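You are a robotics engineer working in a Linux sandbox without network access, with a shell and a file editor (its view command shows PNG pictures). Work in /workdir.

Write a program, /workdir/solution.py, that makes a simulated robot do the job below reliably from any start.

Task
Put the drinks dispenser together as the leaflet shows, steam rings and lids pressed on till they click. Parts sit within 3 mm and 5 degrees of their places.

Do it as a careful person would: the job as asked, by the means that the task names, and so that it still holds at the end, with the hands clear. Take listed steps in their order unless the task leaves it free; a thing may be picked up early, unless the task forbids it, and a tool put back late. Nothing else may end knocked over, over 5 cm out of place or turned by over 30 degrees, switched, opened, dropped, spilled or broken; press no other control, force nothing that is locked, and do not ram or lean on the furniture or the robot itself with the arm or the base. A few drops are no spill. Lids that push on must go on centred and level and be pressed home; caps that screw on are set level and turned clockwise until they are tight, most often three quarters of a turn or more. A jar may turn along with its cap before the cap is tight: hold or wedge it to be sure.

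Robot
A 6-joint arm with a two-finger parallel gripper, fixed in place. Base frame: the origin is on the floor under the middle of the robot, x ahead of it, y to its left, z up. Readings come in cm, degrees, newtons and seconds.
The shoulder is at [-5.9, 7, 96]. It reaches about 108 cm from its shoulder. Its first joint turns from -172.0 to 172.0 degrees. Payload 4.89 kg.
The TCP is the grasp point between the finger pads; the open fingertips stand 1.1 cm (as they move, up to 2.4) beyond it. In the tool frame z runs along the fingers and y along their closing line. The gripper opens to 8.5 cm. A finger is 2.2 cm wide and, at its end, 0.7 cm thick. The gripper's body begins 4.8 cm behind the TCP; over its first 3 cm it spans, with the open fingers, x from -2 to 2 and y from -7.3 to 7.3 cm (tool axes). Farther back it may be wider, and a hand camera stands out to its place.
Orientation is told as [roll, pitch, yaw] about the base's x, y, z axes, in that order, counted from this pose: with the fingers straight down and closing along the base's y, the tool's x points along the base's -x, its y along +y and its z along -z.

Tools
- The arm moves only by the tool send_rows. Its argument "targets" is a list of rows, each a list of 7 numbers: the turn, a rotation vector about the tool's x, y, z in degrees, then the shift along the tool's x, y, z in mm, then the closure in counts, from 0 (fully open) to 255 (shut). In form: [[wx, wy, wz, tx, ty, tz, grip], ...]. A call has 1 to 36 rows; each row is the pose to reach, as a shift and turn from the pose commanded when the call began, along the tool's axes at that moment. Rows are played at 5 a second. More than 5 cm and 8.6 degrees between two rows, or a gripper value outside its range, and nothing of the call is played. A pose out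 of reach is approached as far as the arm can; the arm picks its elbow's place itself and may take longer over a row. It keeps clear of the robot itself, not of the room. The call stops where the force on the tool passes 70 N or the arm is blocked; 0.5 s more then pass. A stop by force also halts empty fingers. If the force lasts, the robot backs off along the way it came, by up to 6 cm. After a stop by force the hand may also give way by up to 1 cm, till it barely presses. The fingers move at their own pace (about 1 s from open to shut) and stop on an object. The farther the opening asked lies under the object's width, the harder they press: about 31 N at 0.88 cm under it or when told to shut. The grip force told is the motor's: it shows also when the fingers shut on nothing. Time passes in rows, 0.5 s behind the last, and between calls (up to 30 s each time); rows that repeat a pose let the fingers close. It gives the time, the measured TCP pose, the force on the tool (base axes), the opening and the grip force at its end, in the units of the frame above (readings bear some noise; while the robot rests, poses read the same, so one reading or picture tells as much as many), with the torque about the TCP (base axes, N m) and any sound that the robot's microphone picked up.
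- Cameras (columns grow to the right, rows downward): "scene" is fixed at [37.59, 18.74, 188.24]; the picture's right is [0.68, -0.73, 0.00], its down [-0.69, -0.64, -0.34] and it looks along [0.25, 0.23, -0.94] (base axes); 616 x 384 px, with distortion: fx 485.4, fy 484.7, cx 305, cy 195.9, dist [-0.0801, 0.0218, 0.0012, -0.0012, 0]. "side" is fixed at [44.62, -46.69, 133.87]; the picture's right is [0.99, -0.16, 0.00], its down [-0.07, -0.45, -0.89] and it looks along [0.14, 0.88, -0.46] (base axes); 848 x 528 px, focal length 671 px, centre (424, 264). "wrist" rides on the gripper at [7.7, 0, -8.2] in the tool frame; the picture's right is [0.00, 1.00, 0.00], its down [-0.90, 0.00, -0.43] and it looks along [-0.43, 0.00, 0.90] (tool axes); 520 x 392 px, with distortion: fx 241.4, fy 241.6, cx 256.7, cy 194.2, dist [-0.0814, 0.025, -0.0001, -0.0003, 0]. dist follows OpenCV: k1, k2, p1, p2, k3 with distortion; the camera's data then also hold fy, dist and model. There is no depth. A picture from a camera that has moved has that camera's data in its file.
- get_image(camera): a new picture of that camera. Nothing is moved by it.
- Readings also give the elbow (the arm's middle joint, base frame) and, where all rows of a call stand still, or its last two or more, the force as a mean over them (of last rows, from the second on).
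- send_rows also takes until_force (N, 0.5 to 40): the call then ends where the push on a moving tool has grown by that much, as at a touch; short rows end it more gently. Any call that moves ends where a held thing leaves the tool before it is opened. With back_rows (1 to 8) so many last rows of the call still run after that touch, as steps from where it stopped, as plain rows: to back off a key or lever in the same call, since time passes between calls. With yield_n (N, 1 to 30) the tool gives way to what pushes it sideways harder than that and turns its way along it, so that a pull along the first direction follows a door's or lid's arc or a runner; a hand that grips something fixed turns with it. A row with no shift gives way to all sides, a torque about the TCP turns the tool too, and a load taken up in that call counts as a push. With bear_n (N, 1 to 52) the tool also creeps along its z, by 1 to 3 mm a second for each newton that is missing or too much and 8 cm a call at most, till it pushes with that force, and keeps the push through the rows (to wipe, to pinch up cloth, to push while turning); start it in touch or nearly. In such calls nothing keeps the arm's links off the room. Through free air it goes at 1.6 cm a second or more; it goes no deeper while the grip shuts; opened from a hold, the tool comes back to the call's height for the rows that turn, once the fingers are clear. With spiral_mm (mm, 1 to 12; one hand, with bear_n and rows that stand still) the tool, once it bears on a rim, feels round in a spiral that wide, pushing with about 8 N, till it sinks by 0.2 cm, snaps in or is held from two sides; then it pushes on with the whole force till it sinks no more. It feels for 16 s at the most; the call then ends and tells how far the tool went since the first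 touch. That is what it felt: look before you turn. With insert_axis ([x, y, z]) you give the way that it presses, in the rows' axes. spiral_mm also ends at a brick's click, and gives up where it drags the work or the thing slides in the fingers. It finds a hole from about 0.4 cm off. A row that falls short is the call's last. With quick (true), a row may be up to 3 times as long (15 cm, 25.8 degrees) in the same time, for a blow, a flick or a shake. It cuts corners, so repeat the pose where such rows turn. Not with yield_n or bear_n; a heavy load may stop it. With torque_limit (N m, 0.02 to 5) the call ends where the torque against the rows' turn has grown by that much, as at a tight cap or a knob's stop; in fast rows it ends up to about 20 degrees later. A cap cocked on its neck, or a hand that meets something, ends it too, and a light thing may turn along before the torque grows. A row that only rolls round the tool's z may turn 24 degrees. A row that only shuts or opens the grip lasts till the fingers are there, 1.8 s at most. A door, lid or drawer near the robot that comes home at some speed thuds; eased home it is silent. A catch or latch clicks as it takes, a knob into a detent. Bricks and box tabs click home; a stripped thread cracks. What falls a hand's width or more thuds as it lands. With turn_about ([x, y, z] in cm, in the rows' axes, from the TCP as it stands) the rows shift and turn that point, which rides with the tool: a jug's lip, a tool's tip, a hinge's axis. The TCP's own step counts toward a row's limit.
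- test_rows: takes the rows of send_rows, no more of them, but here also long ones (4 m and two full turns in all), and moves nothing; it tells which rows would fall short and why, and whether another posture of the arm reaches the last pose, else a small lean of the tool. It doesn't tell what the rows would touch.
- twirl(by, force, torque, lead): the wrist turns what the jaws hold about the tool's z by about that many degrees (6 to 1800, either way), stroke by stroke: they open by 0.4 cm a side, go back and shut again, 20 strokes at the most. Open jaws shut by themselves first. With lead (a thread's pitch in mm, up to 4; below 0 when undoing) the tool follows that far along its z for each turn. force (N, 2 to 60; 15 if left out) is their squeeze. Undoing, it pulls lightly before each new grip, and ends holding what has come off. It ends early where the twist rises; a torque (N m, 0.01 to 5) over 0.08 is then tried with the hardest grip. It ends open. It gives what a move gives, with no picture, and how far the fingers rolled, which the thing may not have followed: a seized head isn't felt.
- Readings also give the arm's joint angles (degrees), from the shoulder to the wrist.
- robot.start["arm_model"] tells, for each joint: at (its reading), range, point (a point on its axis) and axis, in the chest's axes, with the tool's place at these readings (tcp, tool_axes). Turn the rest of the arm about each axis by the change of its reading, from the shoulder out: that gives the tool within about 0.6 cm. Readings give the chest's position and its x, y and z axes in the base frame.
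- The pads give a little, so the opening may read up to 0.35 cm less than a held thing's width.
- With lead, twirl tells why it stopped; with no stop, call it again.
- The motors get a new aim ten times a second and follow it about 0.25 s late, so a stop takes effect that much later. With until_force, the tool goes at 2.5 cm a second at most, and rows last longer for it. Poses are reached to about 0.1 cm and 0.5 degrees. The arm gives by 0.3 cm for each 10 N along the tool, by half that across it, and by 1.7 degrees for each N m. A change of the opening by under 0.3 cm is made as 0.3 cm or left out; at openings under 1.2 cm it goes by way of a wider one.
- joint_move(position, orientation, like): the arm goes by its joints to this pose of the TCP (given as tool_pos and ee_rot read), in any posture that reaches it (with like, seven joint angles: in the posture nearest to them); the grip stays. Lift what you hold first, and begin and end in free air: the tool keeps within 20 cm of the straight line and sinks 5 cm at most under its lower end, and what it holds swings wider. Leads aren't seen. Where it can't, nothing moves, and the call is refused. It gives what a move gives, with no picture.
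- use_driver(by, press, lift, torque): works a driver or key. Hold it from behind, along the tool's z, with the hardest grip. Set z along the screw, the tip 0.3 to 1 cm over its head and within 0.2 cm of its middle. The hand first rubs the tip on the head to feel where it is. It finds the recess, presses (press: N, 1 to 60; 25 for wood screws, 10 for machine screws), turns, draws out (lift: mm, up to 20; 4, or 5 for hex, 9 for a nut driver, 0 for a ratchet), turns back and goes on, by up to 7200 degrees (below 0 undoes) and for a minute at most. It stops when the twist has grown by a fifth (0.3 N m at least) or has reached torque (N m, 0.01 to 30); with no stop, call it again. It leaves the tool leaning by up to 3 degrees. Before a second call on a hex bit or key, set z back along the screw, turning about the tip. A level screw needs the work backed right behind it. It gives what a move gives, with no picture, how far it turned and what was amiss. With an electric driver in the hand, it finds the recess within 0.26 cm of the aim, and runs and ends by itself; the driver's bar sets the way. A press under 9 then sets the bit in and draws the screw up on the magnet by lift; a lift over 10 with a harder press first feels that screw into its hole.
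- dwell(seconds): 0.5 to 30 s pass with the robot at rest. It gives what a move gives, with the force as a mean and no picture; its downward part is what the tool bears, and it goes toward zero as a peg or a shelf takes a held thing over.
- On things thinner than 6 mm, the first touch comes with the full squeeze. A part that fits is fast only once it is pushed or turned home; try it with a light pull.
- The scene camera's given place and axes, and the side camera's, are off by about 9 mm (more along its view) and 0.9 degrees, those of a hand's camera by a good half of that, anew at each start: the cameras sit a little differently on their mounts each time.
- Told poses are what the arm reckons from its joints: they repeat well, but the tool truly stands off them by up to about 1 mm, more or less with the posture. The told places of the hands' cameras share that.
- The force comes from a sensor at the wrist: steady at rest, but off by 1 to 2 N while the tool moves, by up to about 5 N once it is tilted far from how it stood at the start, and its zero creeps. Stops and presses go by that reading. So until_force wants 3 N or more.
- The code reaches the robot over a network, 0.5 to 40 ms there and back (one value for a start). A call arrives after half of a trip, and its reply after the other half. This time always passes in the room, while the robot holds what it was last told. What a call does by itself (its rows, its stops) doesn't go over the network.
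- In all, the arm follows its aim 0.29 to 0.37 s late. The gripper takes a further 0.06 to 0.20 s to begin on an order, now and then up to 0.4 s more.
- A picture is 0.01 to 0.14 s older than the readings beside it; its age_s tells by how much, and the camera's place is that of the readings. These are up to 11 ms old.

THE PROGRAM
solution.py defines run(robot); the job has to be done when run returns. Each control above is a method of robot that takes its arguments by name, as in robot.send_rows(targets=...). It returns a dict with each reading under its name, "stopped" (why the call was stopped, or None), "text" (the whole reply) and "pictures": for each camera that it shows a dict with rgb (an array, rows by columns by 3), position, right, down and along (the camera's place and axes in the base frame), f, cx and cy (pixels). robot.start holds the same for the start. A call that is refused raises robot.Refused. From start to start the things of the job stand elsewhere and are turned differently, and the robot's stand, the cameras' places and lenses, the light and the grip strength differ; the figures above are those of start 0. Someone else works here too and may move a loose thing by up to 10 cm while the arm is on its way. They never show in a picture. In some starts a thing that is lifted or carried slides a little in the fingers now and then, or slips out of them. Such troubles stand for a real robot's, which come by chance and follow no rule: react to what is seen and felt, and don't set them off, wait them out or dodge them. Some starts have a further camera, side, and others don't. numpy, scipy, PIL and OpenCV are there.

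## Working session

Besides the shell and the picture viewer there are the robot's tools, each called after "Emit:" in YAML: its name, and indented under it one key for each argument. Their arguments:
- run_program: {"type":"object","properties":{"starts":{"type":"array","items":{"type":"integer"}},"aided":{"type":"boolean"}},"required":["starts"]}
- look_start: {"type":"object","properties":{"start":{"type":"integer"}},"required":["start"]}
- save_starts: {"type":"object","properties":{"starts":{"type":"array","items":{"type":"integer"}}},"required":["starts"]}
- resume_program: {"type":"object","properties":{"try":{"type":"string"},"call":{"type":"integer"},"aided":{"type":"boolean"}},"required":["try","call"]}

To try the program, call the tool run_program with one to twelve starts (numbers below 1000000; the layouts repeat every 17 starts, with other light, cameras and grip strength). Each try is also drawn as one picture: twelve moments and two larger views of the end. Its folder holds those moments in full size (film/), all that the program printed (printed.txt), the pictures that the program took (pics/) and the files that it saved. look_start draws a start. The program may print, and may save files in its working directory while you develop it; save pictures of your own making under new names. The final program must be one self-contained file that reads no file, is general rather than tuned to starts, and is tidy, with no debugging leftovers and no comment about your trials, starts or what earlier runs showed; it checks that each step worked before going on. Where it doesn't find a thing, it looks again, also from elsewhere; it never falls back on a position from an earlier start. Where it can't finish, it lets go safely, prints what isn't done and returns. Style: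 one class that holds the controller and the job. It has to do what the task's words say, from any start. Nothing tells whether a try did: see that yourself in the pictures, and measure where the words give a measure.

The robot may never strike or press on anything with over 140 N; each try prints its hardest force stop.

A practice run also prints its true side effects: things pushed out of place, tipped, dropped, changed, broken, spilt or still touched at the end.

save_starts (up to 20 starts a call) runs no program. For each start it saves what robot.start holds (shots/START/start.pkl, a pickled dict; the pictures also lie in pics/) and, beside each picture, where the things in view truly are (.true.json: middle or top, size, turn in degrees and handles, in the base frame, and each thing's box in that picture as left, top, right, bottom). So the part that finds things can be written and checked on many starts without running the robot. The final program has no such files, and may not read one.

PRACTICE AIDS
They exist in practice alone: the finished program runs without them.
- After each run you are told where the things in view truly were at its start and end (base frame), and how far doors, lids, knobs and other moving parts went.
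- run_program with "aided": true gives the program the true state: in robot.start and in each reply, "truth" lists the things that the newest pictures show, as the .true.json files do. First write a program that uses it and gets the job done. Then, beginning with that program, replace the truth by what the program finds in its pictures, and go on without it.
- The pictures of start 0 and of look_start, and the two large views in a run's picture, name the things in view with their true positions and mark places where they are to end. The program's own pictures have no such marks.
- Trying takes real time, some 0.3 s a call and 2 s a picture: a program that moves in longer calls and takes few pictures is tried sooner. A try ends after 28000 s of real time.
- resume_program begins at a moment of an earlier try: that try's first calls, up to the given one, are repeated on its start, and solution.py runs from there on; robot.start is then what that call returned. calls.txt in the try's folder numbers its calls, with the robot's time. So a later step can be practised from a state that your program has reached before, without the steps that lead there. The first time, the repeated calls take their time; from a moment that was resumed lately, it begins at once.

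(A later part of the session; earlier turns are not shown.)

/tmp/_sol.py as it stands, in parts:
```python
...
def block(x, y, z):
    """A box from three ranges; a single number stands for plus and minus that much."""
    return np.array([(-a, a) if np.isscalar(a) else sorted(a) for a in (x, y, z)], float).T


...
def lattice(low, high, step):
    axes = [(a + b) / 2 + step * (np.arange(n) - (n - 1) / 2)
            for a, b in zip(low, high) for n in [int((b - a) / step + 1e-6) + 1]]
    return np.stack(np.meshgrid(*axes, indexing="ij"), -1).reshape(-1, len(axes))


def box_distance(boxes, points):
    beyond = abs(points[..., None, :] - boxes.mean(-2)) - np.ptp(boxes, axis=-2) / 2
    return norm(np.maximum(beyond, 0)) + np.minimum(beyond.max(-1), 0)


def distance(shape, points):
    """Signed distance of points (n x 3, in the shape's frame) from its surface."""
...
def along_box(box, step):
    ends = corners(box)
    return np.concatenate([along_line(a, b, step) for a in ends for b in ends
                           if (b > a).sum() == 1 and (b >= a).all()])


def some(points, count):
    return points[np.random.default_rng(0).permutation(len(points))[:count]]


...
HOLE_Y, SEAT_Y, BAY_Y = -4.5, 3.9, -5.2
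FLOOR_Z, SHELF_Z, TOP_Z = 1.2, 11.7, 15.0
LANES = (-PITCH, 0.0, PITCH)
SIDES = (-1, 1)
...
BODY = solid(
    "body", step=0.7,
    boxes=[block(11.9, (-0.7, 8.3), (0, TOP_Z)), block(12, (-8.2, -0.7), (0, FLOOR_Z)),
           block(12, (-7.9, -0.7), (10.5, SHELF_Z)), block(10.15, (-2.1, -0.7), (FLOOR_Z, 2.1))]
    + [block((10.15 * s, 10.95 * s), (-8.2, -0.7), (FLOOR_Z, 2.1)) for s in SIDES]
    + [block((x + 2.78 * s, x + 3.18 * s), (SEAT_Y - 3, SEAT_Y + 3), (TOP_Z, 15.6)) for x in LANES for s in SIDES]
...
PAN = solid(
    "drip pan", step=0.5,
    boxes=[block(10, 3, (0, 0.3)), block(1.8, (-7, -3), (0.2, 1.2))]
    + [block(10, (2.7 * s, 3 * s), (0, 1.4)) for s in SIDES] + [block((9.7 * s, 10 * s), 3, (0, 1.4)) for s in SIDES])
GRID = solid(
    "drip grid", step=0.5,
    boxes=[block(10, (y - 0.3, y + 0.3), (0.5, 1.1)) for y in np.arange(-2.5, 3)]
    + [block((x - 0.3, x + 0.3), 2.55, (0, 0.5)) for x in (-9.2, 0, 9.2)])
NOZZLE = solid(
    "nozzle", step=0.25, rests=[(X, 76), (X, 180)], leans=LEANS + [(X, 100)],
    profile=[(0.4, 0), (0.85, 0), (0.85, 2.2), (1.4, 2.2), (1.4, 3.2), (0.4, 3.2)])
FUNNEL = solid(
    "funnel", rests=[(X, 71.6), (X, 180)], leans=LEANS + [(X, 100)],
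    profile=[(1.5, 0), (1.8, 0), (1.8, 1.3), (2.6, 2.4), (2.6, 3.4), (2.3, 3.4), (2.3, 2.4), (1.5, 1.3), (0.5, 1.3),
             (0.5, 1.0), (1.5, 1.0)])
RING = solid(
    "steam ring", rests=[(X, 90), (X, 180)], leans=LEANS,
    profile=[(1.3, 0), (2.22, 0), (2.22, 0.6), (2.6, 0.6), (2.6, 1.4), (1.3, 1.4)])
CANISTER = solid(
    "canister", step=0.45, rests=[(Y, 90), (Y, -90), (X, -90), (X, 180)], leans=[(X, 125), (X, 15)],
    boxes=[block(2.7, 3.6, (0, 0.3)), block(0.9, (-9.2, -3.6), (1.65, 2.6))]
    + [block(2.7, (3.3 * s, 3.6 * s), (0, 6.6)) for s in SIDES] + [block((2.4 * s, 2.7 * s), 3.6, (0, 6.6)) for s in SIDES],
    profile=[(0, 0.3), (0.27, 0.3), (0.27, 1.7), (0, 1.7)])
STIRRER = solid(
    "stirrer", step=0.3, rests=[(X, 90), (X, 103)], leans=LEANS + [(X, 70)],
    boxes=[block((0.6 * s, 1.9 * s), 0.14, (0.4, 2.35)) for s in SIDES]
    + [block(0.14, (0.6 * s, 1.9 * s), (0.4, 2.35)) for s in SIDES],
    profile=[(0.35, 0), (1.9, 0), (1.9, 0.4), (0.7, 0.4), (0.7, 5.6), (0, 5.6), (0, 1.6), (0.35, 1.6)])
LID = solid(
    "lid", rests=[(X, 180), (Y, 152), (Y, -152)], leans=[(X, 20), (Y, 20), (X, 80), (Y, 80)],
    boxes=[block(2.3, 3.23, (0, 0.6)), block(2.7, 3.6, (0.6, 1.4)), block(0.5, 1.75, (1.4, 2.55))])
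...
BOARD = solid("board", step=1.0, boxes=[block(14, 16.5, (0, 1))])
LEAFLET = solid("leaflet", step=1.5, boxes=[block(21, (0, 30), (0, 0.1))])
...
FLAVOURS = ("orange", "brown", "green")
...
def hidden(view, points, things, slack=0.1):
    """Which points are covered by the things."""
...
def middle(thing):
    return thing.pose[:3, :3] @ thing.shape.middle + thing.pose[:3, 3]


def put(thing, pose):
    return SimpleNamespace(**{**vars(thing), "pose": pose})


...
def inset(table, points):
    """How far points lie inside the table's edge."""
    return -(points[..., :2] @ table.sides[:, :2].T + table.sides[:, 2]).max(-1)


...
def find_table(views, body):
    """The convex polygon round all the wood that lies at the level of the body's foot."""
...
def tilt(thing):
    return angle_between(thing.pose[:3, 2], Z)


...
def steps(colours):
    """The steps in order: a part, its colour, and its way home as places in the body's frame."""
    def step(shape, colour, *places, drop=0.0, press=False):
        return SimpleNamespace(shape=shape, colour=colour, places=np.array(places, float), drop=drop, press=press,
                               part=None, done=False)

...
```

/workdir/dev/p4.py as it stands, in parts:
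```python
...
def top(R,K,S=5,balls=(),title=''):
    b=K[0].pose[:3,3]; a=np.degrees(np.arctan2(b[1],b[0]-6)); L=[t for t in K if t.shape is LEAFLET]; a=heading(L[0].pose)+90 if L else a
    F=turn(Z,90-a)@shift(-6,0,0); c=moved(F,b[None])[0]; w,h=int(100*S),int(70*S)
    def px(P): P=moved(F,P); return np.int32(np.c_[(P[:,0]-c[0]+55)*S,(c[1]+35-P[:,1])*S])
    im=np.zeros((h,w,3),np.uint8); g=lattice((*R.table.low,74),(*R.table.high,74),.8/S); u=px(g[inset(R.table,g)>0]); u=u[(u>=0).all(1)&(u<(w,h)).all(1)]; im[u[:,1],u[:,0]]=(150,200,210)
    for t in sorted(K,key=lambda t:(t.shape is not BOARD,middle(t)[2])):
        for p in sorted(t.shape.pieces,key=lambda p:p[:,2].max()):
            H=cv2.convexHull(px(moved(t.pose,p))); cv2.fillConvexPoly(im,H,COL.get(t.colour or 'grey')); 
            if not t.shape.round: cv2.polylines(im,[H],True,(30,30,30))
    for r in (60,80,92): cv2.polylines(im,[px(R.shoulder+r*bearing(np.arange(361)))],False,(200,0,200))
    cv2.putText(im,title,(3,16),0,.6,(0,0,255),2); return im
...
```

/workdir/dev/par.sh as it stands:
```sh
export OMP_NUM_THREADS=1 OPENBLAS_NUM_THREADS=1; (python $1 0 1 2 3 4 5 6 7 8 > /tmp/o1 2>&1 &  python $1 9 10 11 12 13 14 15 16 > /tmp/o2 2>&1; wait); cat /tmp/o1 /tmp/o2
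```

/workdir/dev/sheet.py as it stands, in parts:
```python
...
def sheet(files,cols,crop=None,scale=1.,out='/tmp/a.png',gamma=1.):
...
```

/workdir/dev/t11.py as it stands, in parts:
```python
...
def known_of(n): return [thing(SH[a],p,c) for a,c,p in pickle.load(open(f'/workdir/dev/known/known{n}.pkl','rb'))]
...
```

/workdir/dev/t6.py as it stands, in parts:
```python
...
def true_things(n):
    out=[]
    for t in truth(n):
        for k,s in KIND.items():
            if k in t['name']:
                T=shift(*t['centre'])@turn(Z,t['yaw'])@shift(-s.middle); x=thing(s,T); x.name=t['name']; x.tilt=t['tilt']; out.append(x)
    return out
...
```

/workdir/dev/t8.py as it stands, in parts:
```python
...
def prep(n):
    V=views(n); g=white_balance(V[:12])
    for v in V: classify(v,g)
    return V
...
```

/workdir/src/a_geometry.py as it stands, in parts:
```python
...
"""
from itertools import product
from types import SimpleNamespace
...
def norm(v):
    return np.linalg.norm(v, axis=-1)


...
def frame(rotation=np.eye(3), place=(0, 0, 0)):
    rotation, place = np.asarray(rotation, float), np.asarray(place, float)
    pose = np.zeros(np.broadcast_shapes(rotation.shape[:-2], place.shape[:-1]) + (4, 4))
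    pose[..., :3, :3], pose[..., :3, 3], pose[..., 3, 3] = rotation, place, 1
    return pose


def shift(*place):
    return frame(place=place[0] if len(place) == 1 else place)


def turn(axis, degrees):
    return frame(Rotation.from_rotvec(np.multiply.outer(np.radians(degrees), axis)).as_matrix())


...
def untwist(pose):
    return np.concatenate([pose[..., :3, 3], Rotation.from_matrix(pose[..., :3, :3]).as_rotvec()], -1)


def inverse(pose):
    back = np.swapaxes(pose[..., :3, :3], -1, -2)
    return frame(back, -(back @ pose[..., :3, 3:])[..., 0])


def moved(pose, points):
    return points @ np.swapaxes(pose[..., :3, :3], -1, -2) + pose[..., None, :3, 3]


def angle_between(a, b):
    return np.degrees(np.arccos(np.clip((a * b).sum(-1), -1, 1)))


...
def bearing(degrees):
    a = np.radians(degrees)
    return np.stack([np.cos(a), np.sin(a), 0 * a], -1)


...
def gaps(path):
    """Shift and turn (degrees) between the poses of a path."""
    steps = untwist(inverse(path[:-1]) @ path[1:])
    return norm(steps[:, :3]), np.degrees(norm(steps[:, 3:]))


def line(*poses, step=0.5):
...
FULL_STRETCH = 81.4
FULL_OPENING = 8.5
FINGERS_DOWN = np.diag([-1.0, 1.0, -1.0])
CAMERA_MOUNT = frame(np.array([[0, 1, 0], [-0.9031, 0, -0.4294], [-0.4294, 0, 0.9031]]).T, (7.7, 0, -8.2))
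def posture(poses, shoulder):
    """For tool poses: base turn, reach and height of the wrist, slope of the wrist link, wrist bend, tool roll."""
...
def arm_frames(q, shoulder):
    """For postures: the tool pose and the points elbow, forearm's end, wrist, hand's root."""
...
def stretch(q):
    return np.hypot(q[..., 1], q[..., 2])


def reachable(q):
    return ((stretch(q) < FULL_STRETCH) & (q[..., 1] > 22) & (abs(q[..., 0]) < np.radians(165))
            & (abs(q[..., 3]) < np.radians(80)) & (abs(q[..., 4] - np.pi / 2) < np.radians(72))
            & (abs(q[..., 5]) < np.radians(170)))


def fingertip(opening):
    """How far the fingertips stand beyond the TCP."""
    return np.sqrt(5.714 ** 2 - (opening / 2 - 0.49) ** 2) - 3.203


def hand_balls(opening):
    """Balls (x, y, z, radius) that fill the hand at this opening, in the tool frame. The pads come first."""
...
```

View /tmp/a.png

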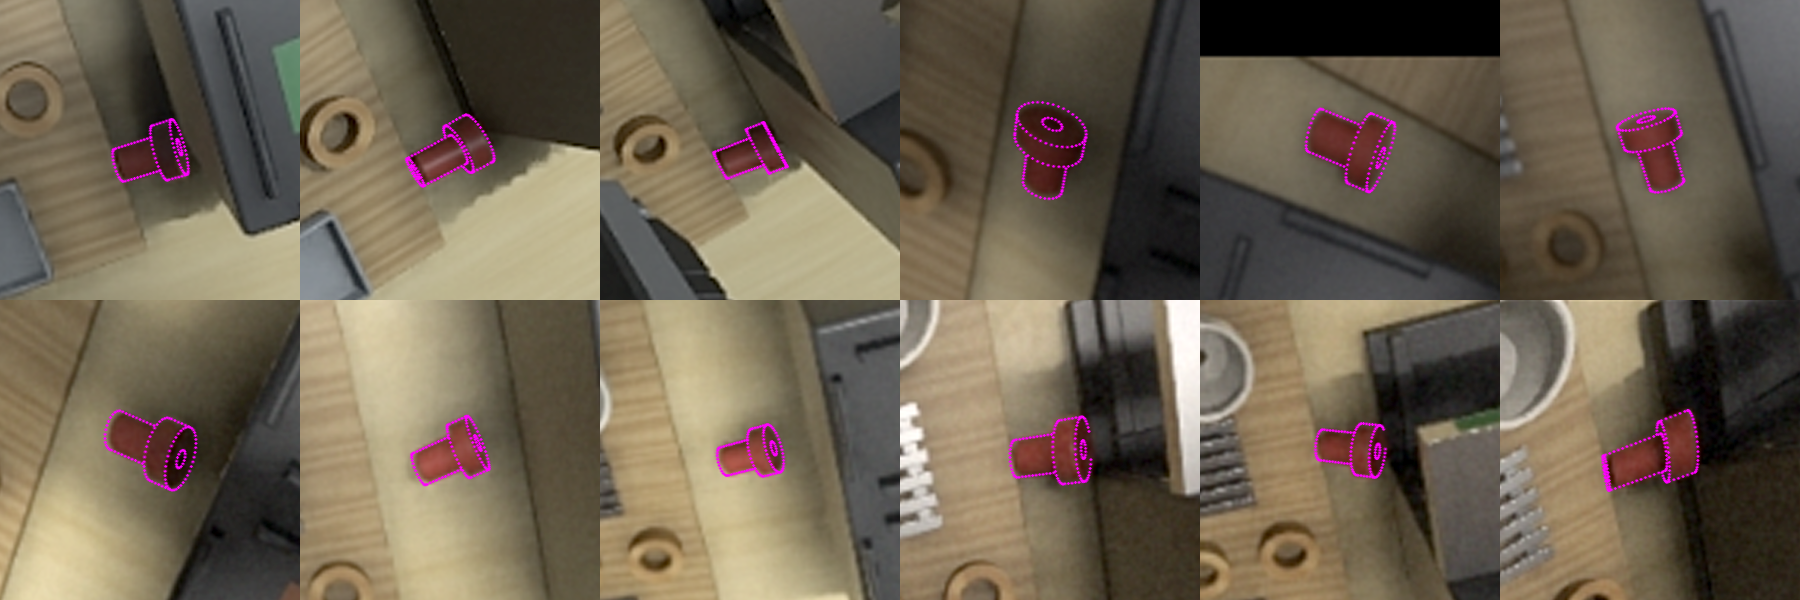

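```bash
cd /workdir; sed -i 's/(q\[..., 1\] > 22)/(q[..., 1] > 17)/' src/a_geometry.py; cat > src/d_planning.py <<'E'


# ---------------------------------------------------------------- the leaflet's steps

def lane_steps(shape, colours, y, z, depth, drop=0.0, press=False):
    """Three steps that lower a part into each lane: it enters this deep, and may be let drop the last bit."""
    return [Step(shape, colour, frame(place=[(x, y, z + depth + 2.5), (x, y, z + depth + 0.35), (x, y, z + drop)]),
                 shift(x, y, z), press) for x, colour in zip(LANES, colours)]


def leaflet_steps(flavours):
    """The steps in order. A way and a home are poses of the part in the body's frame."""
    bay = shift(0, BAY_Y, FLOOR_Z)
    return ([Step(PAN, "grey", bay @ frame(place=[(0, -7, 2.2), (0, -1, 1.4), (0, -1, 0.05), (0, 0, 0.05)]), bay, False),
             Step(GRID, "grey", bay @ frame(place=[(0, -7, 3), (0, -2.1, 2.5), (0, -2.1, 1.4)]), bay @ shift(0, 0, 0.9), False)]
            + lane_steps(NOZZLE, ["red"] * 3, HOLE_Y, SHELF_Z - 2.2, 2.2, drop=0.6)
            + lane_steps(FUNNEL, ["white"] * 3, HOLE_Y, SHELF_Z, 1.0)
            + lane_steps(RING, ["blue"] * 3, HOLE_Y, SHELF_Z + 2.8, 0.6, press=True)
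            + lane_steps(CANISTER, flavours, SEAT_Y, TOP_Z, 0.8)
            + lane_steps(STIRRER, ["white"] * 3, SEAT_Y, TOP_Z + 0.3, 6.3, drop=0.5)
            + lane_steps(LID, flavours, SEAT_Y, TOP_Z + 6, 0.6, press=True))


Step = namedtuple("Step", "shape colour way home press")


# ---------------------------------------------------------------- grips

PICK_PLAY, RELEASE_PLAY = 1.1, 0.7
BACK_OFF = 6.0
ROOMY = 2.5
ANY_TILT, SOME_TILT = range(-135, 136, 15), (0, 10, -10, 20, -20, 32, -32, 45, -45)


def give_grips(shape, spins, *kinds):
    """Notes the shape's grips: tool poses in its frame, by kind and by the spins that leave the shape the same.

    A kind is a width, frames whose y is the closing line, heights of the pads' lowest corner in those frames,
    tilts about the closing line, and a cost.
    """
    grips = []
    for width, seats, lows, tilts, cost in kinds:
        balls = hand_balls(width + 0.2)
        for seat, low, lean in product(seats, lows, tilts):
            aside, a = 0.55 * np.clip(lean / 35, -1, 1), np.radians(lean)
            height = low + 0.45 * max(np.cos(a), 0) + (1.1 - abs(aside)) * abs(np.sin(a))
            pose = seat @ shift(height * Z) @ turn(Y, lean) @ frame(FINGERS_DOWN) @ shift(aside, 0, 0.45 - fingertip(width))
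            swept = moved(pose @ frame(place=np.outer((0, -1, -2, -4), Z)), balls[:, :3])
            if (distance(shape, swept.reshape(-1, 3)).reshape(4, -1) - balls[:, 3]).min() > 0.03:
                grips.append((pose, width, cost + 0.5 * lows.index(low) + abs(lean) / 90))
    poses, shape.widths, shape.costs = map(np.array, zip(*grips))
    shape.spins = turn(Z, np.arange(spins) * 360 / spins)
    shape.grips = shape.spins @ poses[:, None]


def seats(headings, *places):
    return [shift(x, y, 0) @ turn(Z, yaw) for x, y in places or [(0, 0)] for yaw in headings]


def by_its_ends(length):
    return length, [shift(x, 0, length / 2) @ turn(X, 90) for x in (0, 0.5, -0.5)], (-0.45, -0.15), (0,), 2


give_grips(BODY, 1, (6.36, seats((90, 270), (0, SEAT_Y - 1.5)), (TOP_Z + 0.1,), SOME_TILT[:7], 0))
give_grips(PAN, 1, (3.6, seats((90, 270), (0, -5.8), (0, -5.0)), (0.2,), SOME_TILT, 0))
give_grips(GRID, 2, (5.6, seats([0], (9.2, 0)), (0.25,), (52, 58, 64), 0), (5.6, seats([0], (-9.2, 0)), (0.25,), (-52,), 3),
           (5.6, seats([0], (0, 0), (4, 0), (-4, 0), (8, 0), (-8, 0)), (0.25,), SOME_TILT, 0.5))
give_grips(NOZZLE, 24, (2.8, seats([0]), (2.3, 1.9, 1.2), ANY_TILT, 0), (1.7, seats([0]), (0.3, -0.4, -1), ANY_TILT, 1),
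           by_its_ends(3.2))
give_grips(FUNNEL, 24, (5.2, seats([0]), (2.0, 2.4), ANY_TILT, 0), (3.6, seats([0]), (-0.3, -1), ANY_TILT, 1), by_its_ends(3.4))
give_grips(RING, 24, (5.2, seats([0]), (0.65, 0.3), ANY_TILT, 0), by_its_ends(1.4))
give_grips(CANISTER, 1, (5.4, seats((90, 270), (0, 0), (0, 2), (0, -2)), (5.0, 3.0), ANY_TILT, 0),
           (7.2, seats((0, 180)), (5.0, 3.0), ANY_TILT, 0.3))
give_grips(STIRRER, 24, (1.4, seats([0]), (4.2, 4.6, 3.4), ANY_TILT, 0), (3.8, seats([0]), (0.1,), ANY_TILT, 1.5))
give_grips(LID, 2, (1.0, seats([90]), (1.55,), SOME_TILT, 0), (3.5, seats([0]), (1.55,), SOME_TILT, 0.3),
           (5.4, seats([90]), (0.65,), ANY_TILT, 0.6), (7.2, seats([0]), (0.65,), ANY_TILT, 0.9))

# The open fingertips' leading corners on the grid's front slat, to push it home.
GRID_PUSH = SimpleNamespace(widths=np.full(4, 7.0), grips=np.array(
    [[shift(0, -2.8, 1.0) @ turn(X, lean) @ turn(Z, 90 * side) @ frame(FINGERS_DOWN) @ shift(1.1 * side, 0, -fingertip(7))
      for side in SIDES] for lean in (12, 20, 30, 40)]))


# ---------------------------------------------------------------- free space

def without(things, *left_out):
    return [thing for thing in things if not any(thing is other for other in left_out)]


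def free_space(room, points, radii, things):
    """For each set of balls, its least gap from the table and the things; what is roomy isn't measured closely."""
    gap = points[..., 2] - radii - room.table.level
    radii = np.broadcast_to(radii, gap.shape)
    low, high = points.reshape(-1, 3).min(0, initial=np.inf), points.reshape(-1, 3).max(0, initial=-np.inf)
    for thing in things:
        centre, reach = middle(thing), thing.shape.radius + ROOMY
        if gap.size and norm(centre - centre.clip(low, high)) < reach + radii.max():
            near = norm(points - centre) < reach + radii
            local, size = moved(inverse(thing.pose), points[near]), radii[near]
            found = box_distance(thing.shape.bounds[None], local)[:, 0] - size
            close = found < ROOMY
            found[close] = distance(thing.shape, local[close]) - size[close]
            gap[near] = np.minimum(gap[near], found)
    return gap.min(-1, initial=ROOMY)


def clearance(room, poses, opening, things, load=()):
    """For each tool pose, the least gap that hand, arm and load (points in the tool frame) leave."""
    balls = np.concatenate([hand_balls(opening), np.pad(np.reshape(load, (-1, 3)), ((0, 0), (0, 1)))])
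    _, *joints = arm_frames(posture(poses, room.shoulder), room.shoulder)
    links = [a + share * (b - a) for a, b, count in zip(joints, joints[1:], (8, 3, 3)) for share in np.linspace(0, 1, count)]
    return np.minimum(free_space(room, moved(poses, balls[:, :3]), balls[:, 3], things),
                      free_space(room, np.stack(links, 1), 5.5, things))


def awkwardness(room, poses):
    """A cost for each tool pose: infinite out of reach, and rising with lean and stretch."""
    q, lean = posture(poses, room.shoulder), angle_between(poses[..., :3, 2], -Z)
    cost = (lean / 35) ** 2 + 0.25 * np.maximum(stretch(q) - 76, 0) + 2 * np.maximum(abs(q[..., 5]) - 2.4, 0)
    return np.where(reachable(q) & (lean < 66), cost, np.inf)


def backing(pose):
    """The hand's poses as it draws back from a grip."""
    return np.stack([pose @ shift(0, 0, -back) for back in (0, 1, 2.5, BACK_OFF)])


def rising(pose):
    """The way straight down to a pose."""
    return frame(place=np.outer((4, 2, 0.8, 0), Z)) @ pose


def grip_costs(room, shape, way, play, fixed, loose):
    """The cost of each grip for leading a thing along a way of poses, with the hand coming or going at the last.

    Fixed things in the way rule a grip out. Loose ones make it dear, as they have to be put aside first.
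    """
    held = line(*way, step=1.5)[:, None, None] @ shape.grips
    free = backing(held[-1])
    cost = np.max([awkwardness(room, poses) for poses in (held[0], held[-1], free[-1])], 0)
    for things, price in ((fixed, np.inf), (loose, 20)):
        gap = np.full(cost.shape, ROOMY)
        for width in np.unique(shape.widths):
            for poses, opening in [(p, min(width + play, FULL_OPENING)) for p in free] + [(p, width) for p in held[::-1]]:
                left = np.isfinite(cost) & (gap > 0.05) & (shape.widths == width)[:, None]
                if left.any():
                    gap[left] = np.minimum(gap[left], clearance(room, poses[left], opening, things))
        cost = cost + np.where(gap > 0.05, 2 * np.maximum(0.7 - gap, 0) + 0.2 * (ROOMY - gap), price)
    return cost


def in_the_way(room, way, grip, opening, things, shape=None):
    """The things that the hand, or the shape that it leads, would touch along a way."""
    poses = line(*way, step=1.0)
    hand = np.concatenate([poses @ grip, backing(way[-1] @ grip)])
    swept = moved(poses, shape.rim[::3] + 0.5 * Z).reshape(1, -1, 3) if shape else np.zeros((1, 0, 3))
    floor = clearance(room, hand, opening, []).min()
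    return [thing for thing in things if clearance(room, hand, opening, [thing]).min() < min(0.05, floor)
            or distance(thing.shape, moved(inverse(thing.pose), swept[0])).min(initial=np.inf) < 0.8]


# ---------------------------------------------------------------- moves

def parking_places(room, shape, things, rests):
    """Poses at rest on two free parts of the table that are easy to reach."""
    spots = lattice((*room.table.low, room.table.level), (*room.table.high, room.table.level), 3)
    from_body = norm((spots - middle(room.body))[:, :2])
    gap = np.minimum(inset(room.table, spots) - 2, from_body - 18)
    for thing in things:
        above = moved(inverse(thing.pose), spots + np.multiply.outer((0.5, 8, 16, 24), Z)[:, None])
        gap = np.minimum(gap, box_distance(thing.shape.bounds[None], above)[..., 0].min(0) + 1.5 * (thing.shape is BOARD))
    reach = norm(spots[:, :2] - room.shoulder[:2])
    merit = np.minimum(gap - shape.radius, 6) - 0.3 * np.maximum(abs(reach - 66) - 8, 0) - 0.04 * from_body
    merit[gap < shape.radius + 2] = -np.inf
    places = []
    for _ in range(2):
        if np.isfinite(merit.max()):
            spot = spots[merit.argmax()]
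            merit[norm(spots - spot) < 15] = -np.inf
            for rest in rests:
                for yaw in [0] if shape.round and abs(rest[2, 2]) > 0.99 else range(0, 360, 30):
                    pose = turn(Z, yaw) @ rest @ shift(-shape.middle)
                    places.append(shift(spot - moved(pose, shape.rim)[:, 2].min() * Z) @ pose)
    return places


def choose_move(room, part, way=None, barred=()):
    """The next move that brings the part nearer to the end of its way: straight there, or to a parking place.

    Without a way the part is just put aside. Grips near the barred tool poses are shunned.
    """
    shape, fixed, loose = part.shape, without(room.fixed, part), without(room.loose, part)
    start = grip_costs(room, shape, rising(part.pose), PICK_PLAY, fixed, loose) + shape.costs[:, None]
    for pose in barred:
        apart = untwist((inverse(pose) @ part.pose @ shape.grips).reshape(-1, 4, 4)).reshape(*start.shape, 6)
        start[(norm(apart[..., :3]) < 1.5) & (norm(apart[..., 3:]) < 0.4)] += 4
    ways = [way]
    costs = [np.full(start.shape, np.inf) if way is None else grip_costs(room, shape, way, RELEASE_PLAY, fixed, loose)]
    totals = np.array([(start.min(1) + costs[0].min(1)).min()])
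    for rests in (shape.rests[:1], shape.rests[1:]):
        if totals.min() > 9 and np.isfinite(start.min()):
            for place in parking_places(room, shape, fixed + loose, rests):
                ways.append(rising(place))
                costs.append(grip_costs(room, shape, ways[-1], PICK_PLAY, fixed + loose, []))
            best = np.array(costs).min(2)
            hops = (best[:, None] + best + shape.costs).min(2) + 5
            ahead = np.concatenate([[0], hops[1:, 0]])
            totals = (start.min(1) + best).min(1) + (0 if way is None else np.minimum(ahead, (hops + ahead).min(1)))
            if np.isfinite(totals.min()):
                break
    if not np.isfinite(totals.min()):
        return None
    goal = totals.argmin()
    kind = (start.min(1) + costs[goal].min(1)).argmin()
    rolls = [posture(pose @ shape.grips[kind], room.shoulder)[:, 5] for pose in (part.pose, ways[goal][-1])]
    pairs = start[kind][:, None] + costs[goal][kind] + 0.1 * abs(rolls[0][:, None] - rolls[1])
    if shape is STIRRER and goal == 0:
        pairs += 3 * (np.subtract.outer(np.arange(24), np.arange(24)) % 6 > 0)
    first, last = np.unravel_index(pairs.argmin(), pairs.shape)
    grip, width, spin = shape.grips[kind, first], shape.widths[kind], shape.spins[last] @ inverse(shape.spins[first])
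    blockers = (in_the_way(room, rising(part.pose), grip, width + PICK_PLAY, loose)
                + in_the_way(room, ways[goal] @ spin, grip, width + RELEASE_PLAY, loose, shape))
    return SimpleNamespace(grip=grip, width=width, spin=spin, way=ways[goal] @ spin, final=goal == 0, blockers=blockers,
                           cost=totals.min())


def working_cost(room, pose, steps):
    """How hard the hardest of the steps would be with the body at this pose."""
    fixed = without(room.fixed, room.body) + [put(room.body, pose)]
    return max(grip_costs(room, step.shape, pose @ step.way, RELEASE_PLAY, fixed, []).min() for step in steps)


def body_move(room, steps):
    """A short drag that brings the body to where the arm can work on it, or None if there is no need or no way."""
    body, fixed = room.body, without(room.fixed, room.body)
    hardest = [steps[i] for i in (0, 1, 11, 13)]
    if working_cost(room, body.pose, hardest) < 9:
        return None
    moves = np.array([(*place, yaw) for place in lattice((-27, -27, 0), (27, 27, 0), 3) for yaw in range(-30, 31, 10)])
    poses = frame(place=moves[:, :3]) @ body.pose @ turn(Z, moves[:, 3])
    reach = norm(moved(poses, np.array([(0, -11, 0), (0, 4, 0)]))[..., :2] - room.shoulder[:2])
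    foot, tried = along_box(block(12, 8.3, (0.7, 0.7)), 2)[:, 0], 0
    for pose in poses[np.argsort(np.maximum(abs(reach - 66) - 10, 0).sum(1) + 0.2 * norm(moves * (1, 1, 1, 0.2)))]:
        swept = moved(line(body.pose, pose, step=3), foot)
        gap = np.min([distance(t.shape, moved(inverse(t.pose), swept.reshape(-1, 3))) for t in fixed], 0).reshape(len(swept), -1)
        if gap.min() < min(0.8, gap[0].min() - 0.1) or inset(room.table, swept[-1]).min() < 3:
            continue
        way, tried = np.array([body.pose, pose]), tried + 1
        costs = np.maximum(*(grip_costs(room, BODY, w, PICK_PLAY, fixed, []) for w in (way, way[::-1]))) + BODY.costs[:, None]
        if np.isfinite(costs.min()) and working_cost(room, pose, hardest) < 9:
            grip = BODY.grips[costs.argmin(), 0]
            return SimpleNamespace(grip=grip, width=BODY.widths[0], way=way,
                                   blockers=in_the_way(room, way, grip, FULL_OPENING, room.loose, BODY))
        if tried > 25:
            break
    return None


def route(room, start, end, opening, things, load=()):
    """The legs of a free way between two tool poses, as low as it may be, or None."""
    best, best_margin = None, -np.inf
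    for back, draw_in, rise in product((0, 7), (0, 14), (0, 4, 8, 13, 18, 24, 31, 39)):
        poses = np.array([start, start @ shift(0, 0, -back), end @ shift(0, 0, -back), end])
        ends = posture(poses, room.shoulder)
        vias, heights = ends[1:3].copy(), poses[1:3, 2, 3]
        vias[:, 2] += np.maximum(heights.min() + rise - heights, 0)
        limit = np.sqrt(np.maximum(stretch(ends[[0, 3]]).clip(79) ** 2 - vias[:, 2] ** 2, 0))
        vias[:, 1] = np.minimum(np.maximum(vias[:, 1] - draw_in, np.minimum(vias[:, 1], 30)), limit)
        stops = np.concatenate([ends[:2], vias, ends[2:]])
        if stretch(stops[1:]).max() > max(FULL_STRETCH, stretch(stops[0]) + 0.01):
            continue
        legs = [arm_frames(np.linspace(a, b, 100), room.shoulder)[0] for a, b in zip(stops, stops[1:]) if norm(a - b) > 1e-6]
        if not legs:
            return []
        path = np.concatenate(legs)
        travel = np.concatenate([[0], np.cumsum(np.dot((1, 0.15), gaps(path)))])
        kept = np.searchsorted(travel, np.linspace(0, travel[-1], int(travel[-1] / 1.2) + 2)).clip(0, len(path) - 1)
        gap, travel = clearance(room, path[kept], opening, things, load), travel[kept]
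        needed = np.minimum(gap[0] + 0.15 * travel, gap[-1] + 0.15 * (travel[-1] - travel)).clip(None, ROOMY) - 0.3
        margin = (gap - needed).min()
        if margin >= 0:
            return legs
        if margin > best_margin and gap.min() > min(0.6, gap[0], gap[-1]) - 0.1:
            best, best_margin = legs, margin
    return best


def viewpoints(room, start, place, away, count, things):
    """Free tool poses that look at the place from sides as different as may be, in a handy order."""
    azimuth, elevation = np.array(list(product(range(0, 360, 20), (82, 68, 54, 42)))).T
    level, up = bearing(azimuth), np.radians(elevation)[:, None]
    rays = np.cos(up) * level + np.sin(up) * Z
    ahead = -np.cos(up - 0.2) * level - np.sin(up - 0.2) * Z
    right = np.cross(Z, -level)
    poses = frame(np.stack([right, np.cross(ahead, right), ahead], -1), place + away * rays) @ inverse(CAMERA_MOUNT)
    cost = 0.3 * awkwardness(room, poses)
    cost[clearance(room, poses, FULL_OPENING, things) < 2] = np.inf
    around = place + lattice((-1.5, -1.5, 0), (1.5, 1.5, 0), 1.5)
    tall = [thing for thing in things if thing.shape in (BODY, LEAFLET, CANISTER) and norm(middle(thing) - place) > 3]
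    for i in np.flatnonzero(np.isfinite(cost)):
        cost[i] += 4 * hidden(SimpleNamespace(pose=poses[i] @ CAMERA_MOUNT), around, tall).mean()
    rolls, roll, chosen = posture(poses, room.shoulder)[:, 5], posture(start, room.shoulder)[5], []
    apart = np.full(len(poses), 90.0)
    while len(chosen) < count and np.isfinite(cost.min()):
        chosen.append(np.argmin(cost + np.maximum(45 - apart, 0) / 12 + abs(rolls - roll) / count))
        cost[chosen[-1]], apart = np.inf, np.minimum(apart, angle_between(rays, rays[chosen[-1]]))
    chosen.sort(key=lambda i: rolls[i])
    return poses[chosen[::-1] if chosen and abs(rolls[chosen[-1]] - roll) < abs(rolls[chosen[0]] - roll) else chosen]
E
sed -i 's/^from itertools import product/from collections import namedtuple\nfrom itertools import product/' src/a_geometry.py
cd dev; cat > p1.py <<'E'
from t11 import *
import os
def W(n):
    f=f'known/room{n}.pkl'; K=known_of(n)
    if not os.path.exists(f): pickle.dump(SimpleNamespace(table=find_table(prep(n),K[0]),shoulder=np.array([6,0,96.])),open(f,'wb'))
    R=pickle.load(open(f,'rb')); R.body=K[0]; R.fixed=[t for t in K if t.shape in (BODY,LEAFLET,BOARD)]; R.loose=without(K,*R.fixed)
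    for t in K:
        if t.shape is GRID: t.pose=[x for x in true_things(n) if x.shape is GRID][0].pose
    return R,K
def tp(R,T):
    q=posture(T,R.shoulder); return f'l{angle_between(T[:3,2],-Z):.0f}'+(f's{stretch(q):.0f}' if stretch(q)>78 else '')
def do(R,part,way):
    out=''
    for k in range(6):
        m=choose_move(R,part,way); fx,lo=without(R.fixed,part),without(R.loose,part)
        if m is None:
            a=grip_costs(R,part.shape,rising(part.pose),PICK_PLAY,fx,lo).min()
            return out+'FAIL'+('pick' if not np.isfinite(a) else '')
        if m.blockers: out+='['+m.blockers[0].shape.name[:4]+do(R,m.blockers[0],None)+']'; continue
        load=moved(inverse(m.grip),some(part.shape.rim,120))
        r=route(R,rising(part.pose)[0]@m.grip,m.way[0]@m.grip,m.width,fx+lo,load)
        out+=f'{m.cost:.0f}'+(f"({tp(R,part.pose@m.grip)}>{tp(R,m.way[-1]@m.grip)})" if m.cost>6 else '')+('' if r else 'NOROUTE')+('' if m.final else 'P')
        part.pose=m.way[-1]
        if m.final or way is None: return out
    return out+'LOOP'
if __name__=='__main__':
  for n in map(int,sys.argv[1:]):
    R,K=W(n); body=K[0]; t00=time.time(); S=leaflet_steps(FLAVOURS); out=f'work{working_cost(R,body.pose,[S[i] for i in (0,1,11,13)]):.0f}'
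    m=body_move(R,S)
    if m:
        for b in m.blockers: out+='['+b.shape.name[:4]+do(R,b,None)+']'
        out+=f' BODY{pp(inverse(body.pose)@m.way[-1])[[0,1,5]]}{tp(R,body.pose@m.grip)}'; body.pose=m.way[-1]
    for st in S:
        cands=[t for t in R.loose if t.shape is st.shape and t.colour==st.colour]
        if not cands: out+=f' {st.shape.name}:NONE'; continue
        part=cands[0]; out+=f' {st.shape.name.split()[-1][:3]}:'+do(R,part,body.pose@st.way)
        R.loose=without(R.loose,part)
        if st.shape is GRID: out+=f'push{grip_costs(R,GRID_PUSH,body.pose@st.home@frame(place=[(0,0,0),(0,-3,0)]),0,R.fixed,R.loose).min():.0f}'
        part.pose=body.pose@st.home; R.fixed.append(part)
    print(n,f'{time.time()-t00:.0f}s',out,flush=True)
E
time bash par.sh p1.py
```

```text
0 18s work4 pan:2 gri:19(l0>l0)P9(l52>l52)NOROUTEpush1 noz:1 noz:1 noz:1 fun:0 fun:0 fun:1 rin:2 rin:2 rin:2 can:0 can:1 can:1 sti:1 sti:1 sti:[lid1P]9(l33>l60) lid:1 lid:1 lid:1
1 20s work4 pan:2 gri:20(l10>l10)P9(l52>l52)NOROUTEpush1 noz:2 noz:15(l14>l29)P6 noz:1 fun:0 fun:0 fun:1 rin:2 rin:2 rin:2 can:1 can:1 can:1 sti:1 sti:1 sti:1 lid:1 lid:1 lid:1
2 17s work4 pan:[nozz0P]3 gri:20(l10>l10)P10(l52>l52)NOROUTEpush2 noz:1 noz:1 noz:1 fun:0 fun:1 fun:2 rin:2 rin:3 rin:3 can:0 can:2 can:8(l15>l15s80)P1 sti:0 sti:1 stirrer:NONE lid:0 lid:1 lid:2
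3 17s work4 pan:[stir0P]2 gri:22(l10>l10)P11(l52>l52)NOROUTEpush1 noz:0 noz:0 noz:1 fun:0 fun:1 fun:1 rin:3 rin:3 rin:2 can:0 can:0 can:1 sti:0 sti:0 sti:0 lid:0 lid:1 lid:1
4 27s work4 pan:[stir1P]3 gri:FAILpush1 noz:2 noz:19(l46s80>l44)P5 noz:15(l29>l29)P5 fun:1 fun:0 fun:0 rin:3 rin:2 rin:2 can:2 can:1 can:3 sti:1 sti:0 sti:16(l8>l21)P7(l45>l45) lid:1 lid:0 lid:1
5 17s work4 pan:3 gri:20(l0>l0)P10(l52>l52)NOROUTEpush1 noz:1 noz:6(l16s79>l60) noz:1 fun:0 fun:0 fun:0 rin:2 rin:3 rin:2 can:0 can:0 can:0 sti:0 sti:0 sti:0 lid:0 lid:1 lid:0
6 20s work4 pan:3 gri:43(l10>l10)P[stir0P]13(l52>l52)push1 noz:1 noz:21(l45>l59s78)P5 noz:1 fun:0 fun:0 fun:0 rin:2 rin:2 rin:3 can:0 can:0 can:1 sti:0 sti:0 sti:0 lid:1 lid:0 lid:0
7 19s work4 pan:2 gri:21(l20>l20s80)P9(l52>l52)NOROUTEpush1 noz:1 noz:1 noz:15(l31>l14)P5 fun:0 fun:0 fun:0 rin:2 rin:2 rin:3 can:1 can:1 can:2 sti:1 sti:1 sti:1 lid:1 lid:1 lid:1
8 17s work4 pan:2 gri:19(l0>l0)P9(l52>l52)NOROUTEpush1 noz:0 noz:0 noz:0 fun:0 fun:0 fun:4 rin:2 rin:2 rin:2 can:0 can:0 can:0 sti:0 sti:0 sti:1 lid:0 lid:0 lid:1
9 19s work4 pan:3 gri:21(l10>l10)P10(l52>l52)NOROUTEpush1 noz:1 noz:0 noz:17(l20>l14)P5 fun:0 fun:0 fun:1 rin:2 rin:2 rin:2 can:0 can:1 can:2 sti:1 sti:0 sti:1 lid:1 lid:0 lid:1
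10 16s work4 pan:2 gri:19(l0>l0)P9(l52>l52)NOROUTEpush1 noz:1 noz:0 noz:1 fun:0 fun:0 fun:0 rin:3 rin:2 rin:3 can:0 can:1 can:2 sti:1 sti:1 sti:1 lid:1 lid:1 lid:1
11 18s work4 pan:[stir0P]2 gri:8(l52>l52)NOROUTEpush1 noz:0 noz:0 noz:1 fun:0 fun:0 fun:1 rin:2 rin:2 rin:2 can:0 can:1 can:2 sti:1 sti:0 sti:1 lid:0 lid:0 lid:0
12 17s work4 pan:2 gri:19(l10>l10)P9(l52>l52)NOROUTEpush1 noz:0 noz:1 noz:6 fun:0 fun:1 fun:1 rin:2 rin:2 rin:3 can:0 can:0 can:0 sti:0 sti:0 sti:0 lid:0 lid:0 lid:0
13 14s work4 pan:2 gri:20(l0>l0)P9(l52>l52)NOROUTEpush1 noz:1 noz:1 noz:1 fun:0 fun:0 fun:3 rin:2 rin:3 rin:5 can:0 can:1 can:1 sti:1 sti:1 sti:1 lid:1 lid:1 lid:1
14 17s work4 pan:2 gri:19(l0>l0)P9(l52>l52)NOROUTEpush1 noz:1 noz:0 noz:1 fun:0 fun:0 fun:1 rin:2 rin:2 rin:3 can:0 can:0 can:0 sti:0 sti:0 sti:0 lid:0 lid:1 lid:0
15 14s workinf[lid1P] BODY[  5.22  16.15 -20.  ]l10 pan:FAIL gri:FAILpush2 noz:2 noz:1 noz:1 fun:0 fun:0 fun:1 rin:2 rin:2 rin:2 can:2 can:6 can:3 sti:1 sti:0 sti:0 lid:0 lid:1 lid:0
16 21s work4 pan:3 gri:19(l0>l0)P9(l52>l52)NOROUTEpush1 noz:3 noz:1 noz:18(l29s79>l29)NOROUTEP5 fun:0 fun:0 fun:0 rin:2 rin:2 rin:3 can:0 can:0 can:0 sti:0 sti:0 sti:0 lid:0 lid:1 lid:1
real	2m53.648s
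user	5m6.564s
sys	0m1.962s
```

```bash
cd /workdir; sed -i 's/frame(place=\[(0, -7, 3), (0, -2.1, 2.5)/frame(place=[(0, -9.5, 3), (0, -2.1, 2.5)/' src/d_planning.py; cd dev; python - <<'E'
s=open('p4.py').read(); s=s[:s.index("if __name__")]; s=s[:s.index('def W(n)')]+s[s.index('COL='):]; open('p4.py','w').write(s)
E
cat > p6.py <<'E'
from p4 import *
def top2(R,K,extra,title):
    return top(R,K+extra,S=4,title=title)
for n in (4,15):
    R,K=W(n); S=leaflet_steps(FLAVOURS)
    m=body_move(R,S)
    if m:
        for b in m.blockers: do(R,b,None)
        R.body.pose=m.way[-1]
    for st in S[:2]:
        part=[t for t in K if t.shape is st.shape][0]; fx,lo=R.fixed,without(R.loose,part)
        P=parking_places(R,st.shape,fx+lo,st.shape.rests[:1]); a=grip_costs(R,st.shape,rising(part.pose),PICK_PLAY,fx,lo).min(1); b=grip_costs(R,st.shape,R.body.pose@st.way,RELEASE_PLAY,fx,lo).min(1)
        print(n,st.shape.name,len(P),[p[:2,3].round() for p in P[::12]],np.flatnonzero(np.isfinite(a)),np.flatnonzero(np.isfinite(b)))
        spots = lattice((*R.table.low, 74), (*R.table.high, 74), 3); print(R.table.low,R.table.high,R.body.pose[:2,3])
        part.pose=R.body.pose@st.home
R,K=W(16); part=[t for t in K if t.shape is NOZZLE and tilt(t)>20 and norm(middle(t)-middle(K[0]))<25][0]; S=leaflet_steps(FLAVOURS); m=choose_move(R,part,R.body.pose@S[2].way)
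T=rising(part.pose)[0]@m.grip; o=without(K,part); print(pp(inverse(R.body.pose)@T),clearance(R,np.array([T@shift(0,0,-b) for b in range(8)]),m.width,o,moved(inverse(m.grip),part.shape.rim)),stretch(posture(T,R.shoulder)))
E
python p6.py
```

```text
4 drip pan 24 [array([ 16., 106.]), array([103.,  64.])] [ 2  4  6  8 10 12 14 16 20 22 24 26 28 30 32 34] [ 0  2  4  6  8  9 10 12 14 16 18 20 22 24 26 28 30 32 34]
[-26.62   5.23] [142.18 143.63] [61.78 53.63]
4 drip grid 24 [array([ 13., 101.]), array([100.,  62.])] [ 4  5  6  7  8  9 10 13 14 15 16 17 18 19 22 23 24 25 26 27 31 32 33 34 35 37 39 40 41 42 43 45 47] [3]
[-26.62   5.23] [142.18 143.63] [61.78 53.63]
15 drip pan 24 [array([86., 71.]), array([101.,  65.])] [ 2  4  6  8 10 12 14 16 20 22 24 26 28 30 32 34] [9]
[-11.61   4.67] [141.19 151.07] [57.59 49.07]
15 drip grid 24 [array([86., 69.]), array([101.,  63.])] [ 4  5  6  7  8  9 13 14 15 16 17 18 19 22 23 24 25 27 31 32 33 35 37 40 41 42 43 45] [0 1 3]
[-11.61   4.67] [141.19 151.07] [57.59 49.07]
[  14.3     8.32    7.25 -179.92   29.01    1.01] [0.15 0.63 1.12 1.6  2.09 2.5  2.5  2.5 ] 79.50816374471701
```

```bash
cd /workdir/dev; cat > p7.py <<'E'
from p4 import *
ims=[]
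for n in range(17):
    R,K=W(n); P=parking_places(R,NOZZLE,K,NOZZLE.rests[:1]); Q=parking_places(R,CANISTER,K,CANISTER.rests[:1])[::12]
    print(n,[norm(p[:2,3]-(6,0)).round() for p in P+Q],end='; ')
    ims.append(top(R,K+[thing(FUNNEL,p,'green') for p in P],S=3,title=str(n)))
sheet(ims,5)
E
sed -i 's/w,h=int(100\*S),int(70\*S)/w,h=int(130*S),int(70*S)/; s/c\[0\]+55/c[0]+80/; s/,.8\/S)/,.6\/S)/' p4.py; python p7.py
```

```text
0 [np.float64(78.0), np.float64(89.0), np.float64(92.0), np.float64(103.0)]; 1 [np.float64(87.0), np.float64(101.0), np.float64(96.0), np.float64(108.0)]; 2 [np.float64(63.0), np.float64(86.0), np.float64(95.0), np.float64(103.0)]; 3 [np.float64(75.0), np.float64(85.0), np.float64(87.0), np.float64(98.0)]; 4 [np.float64(90.0), np.float64(99.0), np.float64(101.0), np.float64(109.0)]; 5 [np.float64(72.0), np.float64(78.0), np.float64(77.0), np.float64(90.0)]; 6 [np.float64(78.0), np.float64(89.0), np.float64(92.0), np.float64(104.0)]; 7 [np.float64(81.0), np.float64(92.0), np.float64(98.0), np.float64(108.0)]; 8 [np.float64(75.0), np.float64(86.0), np.float64(84.0), np.float64(93.0)]; 9 [np.float64(83.0), np.float64(97.0), np.float64(95.0), np.float64(105.0)]; 10 [np.float64(78.0), np.float64(88.0), np.float64(89.0), np.float64(101.0)]; 11 [np.float64(85.0), np.float64(86.0), np.float64(90.0), np.float64(89.0)]; 12 [np.float64(76.0), np.float64(89.0), np.float64(91.0), np.float64(97.0)]; 13 [np.float64(80.0), np.float64(91.0), np.float64(91.0), np.float64(102.0)]; 14 [np.float64(74.0), np.float64(54.0), np.float64(85.0), np.float64(100.0)]; 15 [np.float64(68.0), np.float64(68.0), np.float64(99.0), np.float64(110.0)]; 16 [np.float64(74.0), np.float64(81.0), np.float64(83.0), np.float64(90.0)]; 
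```

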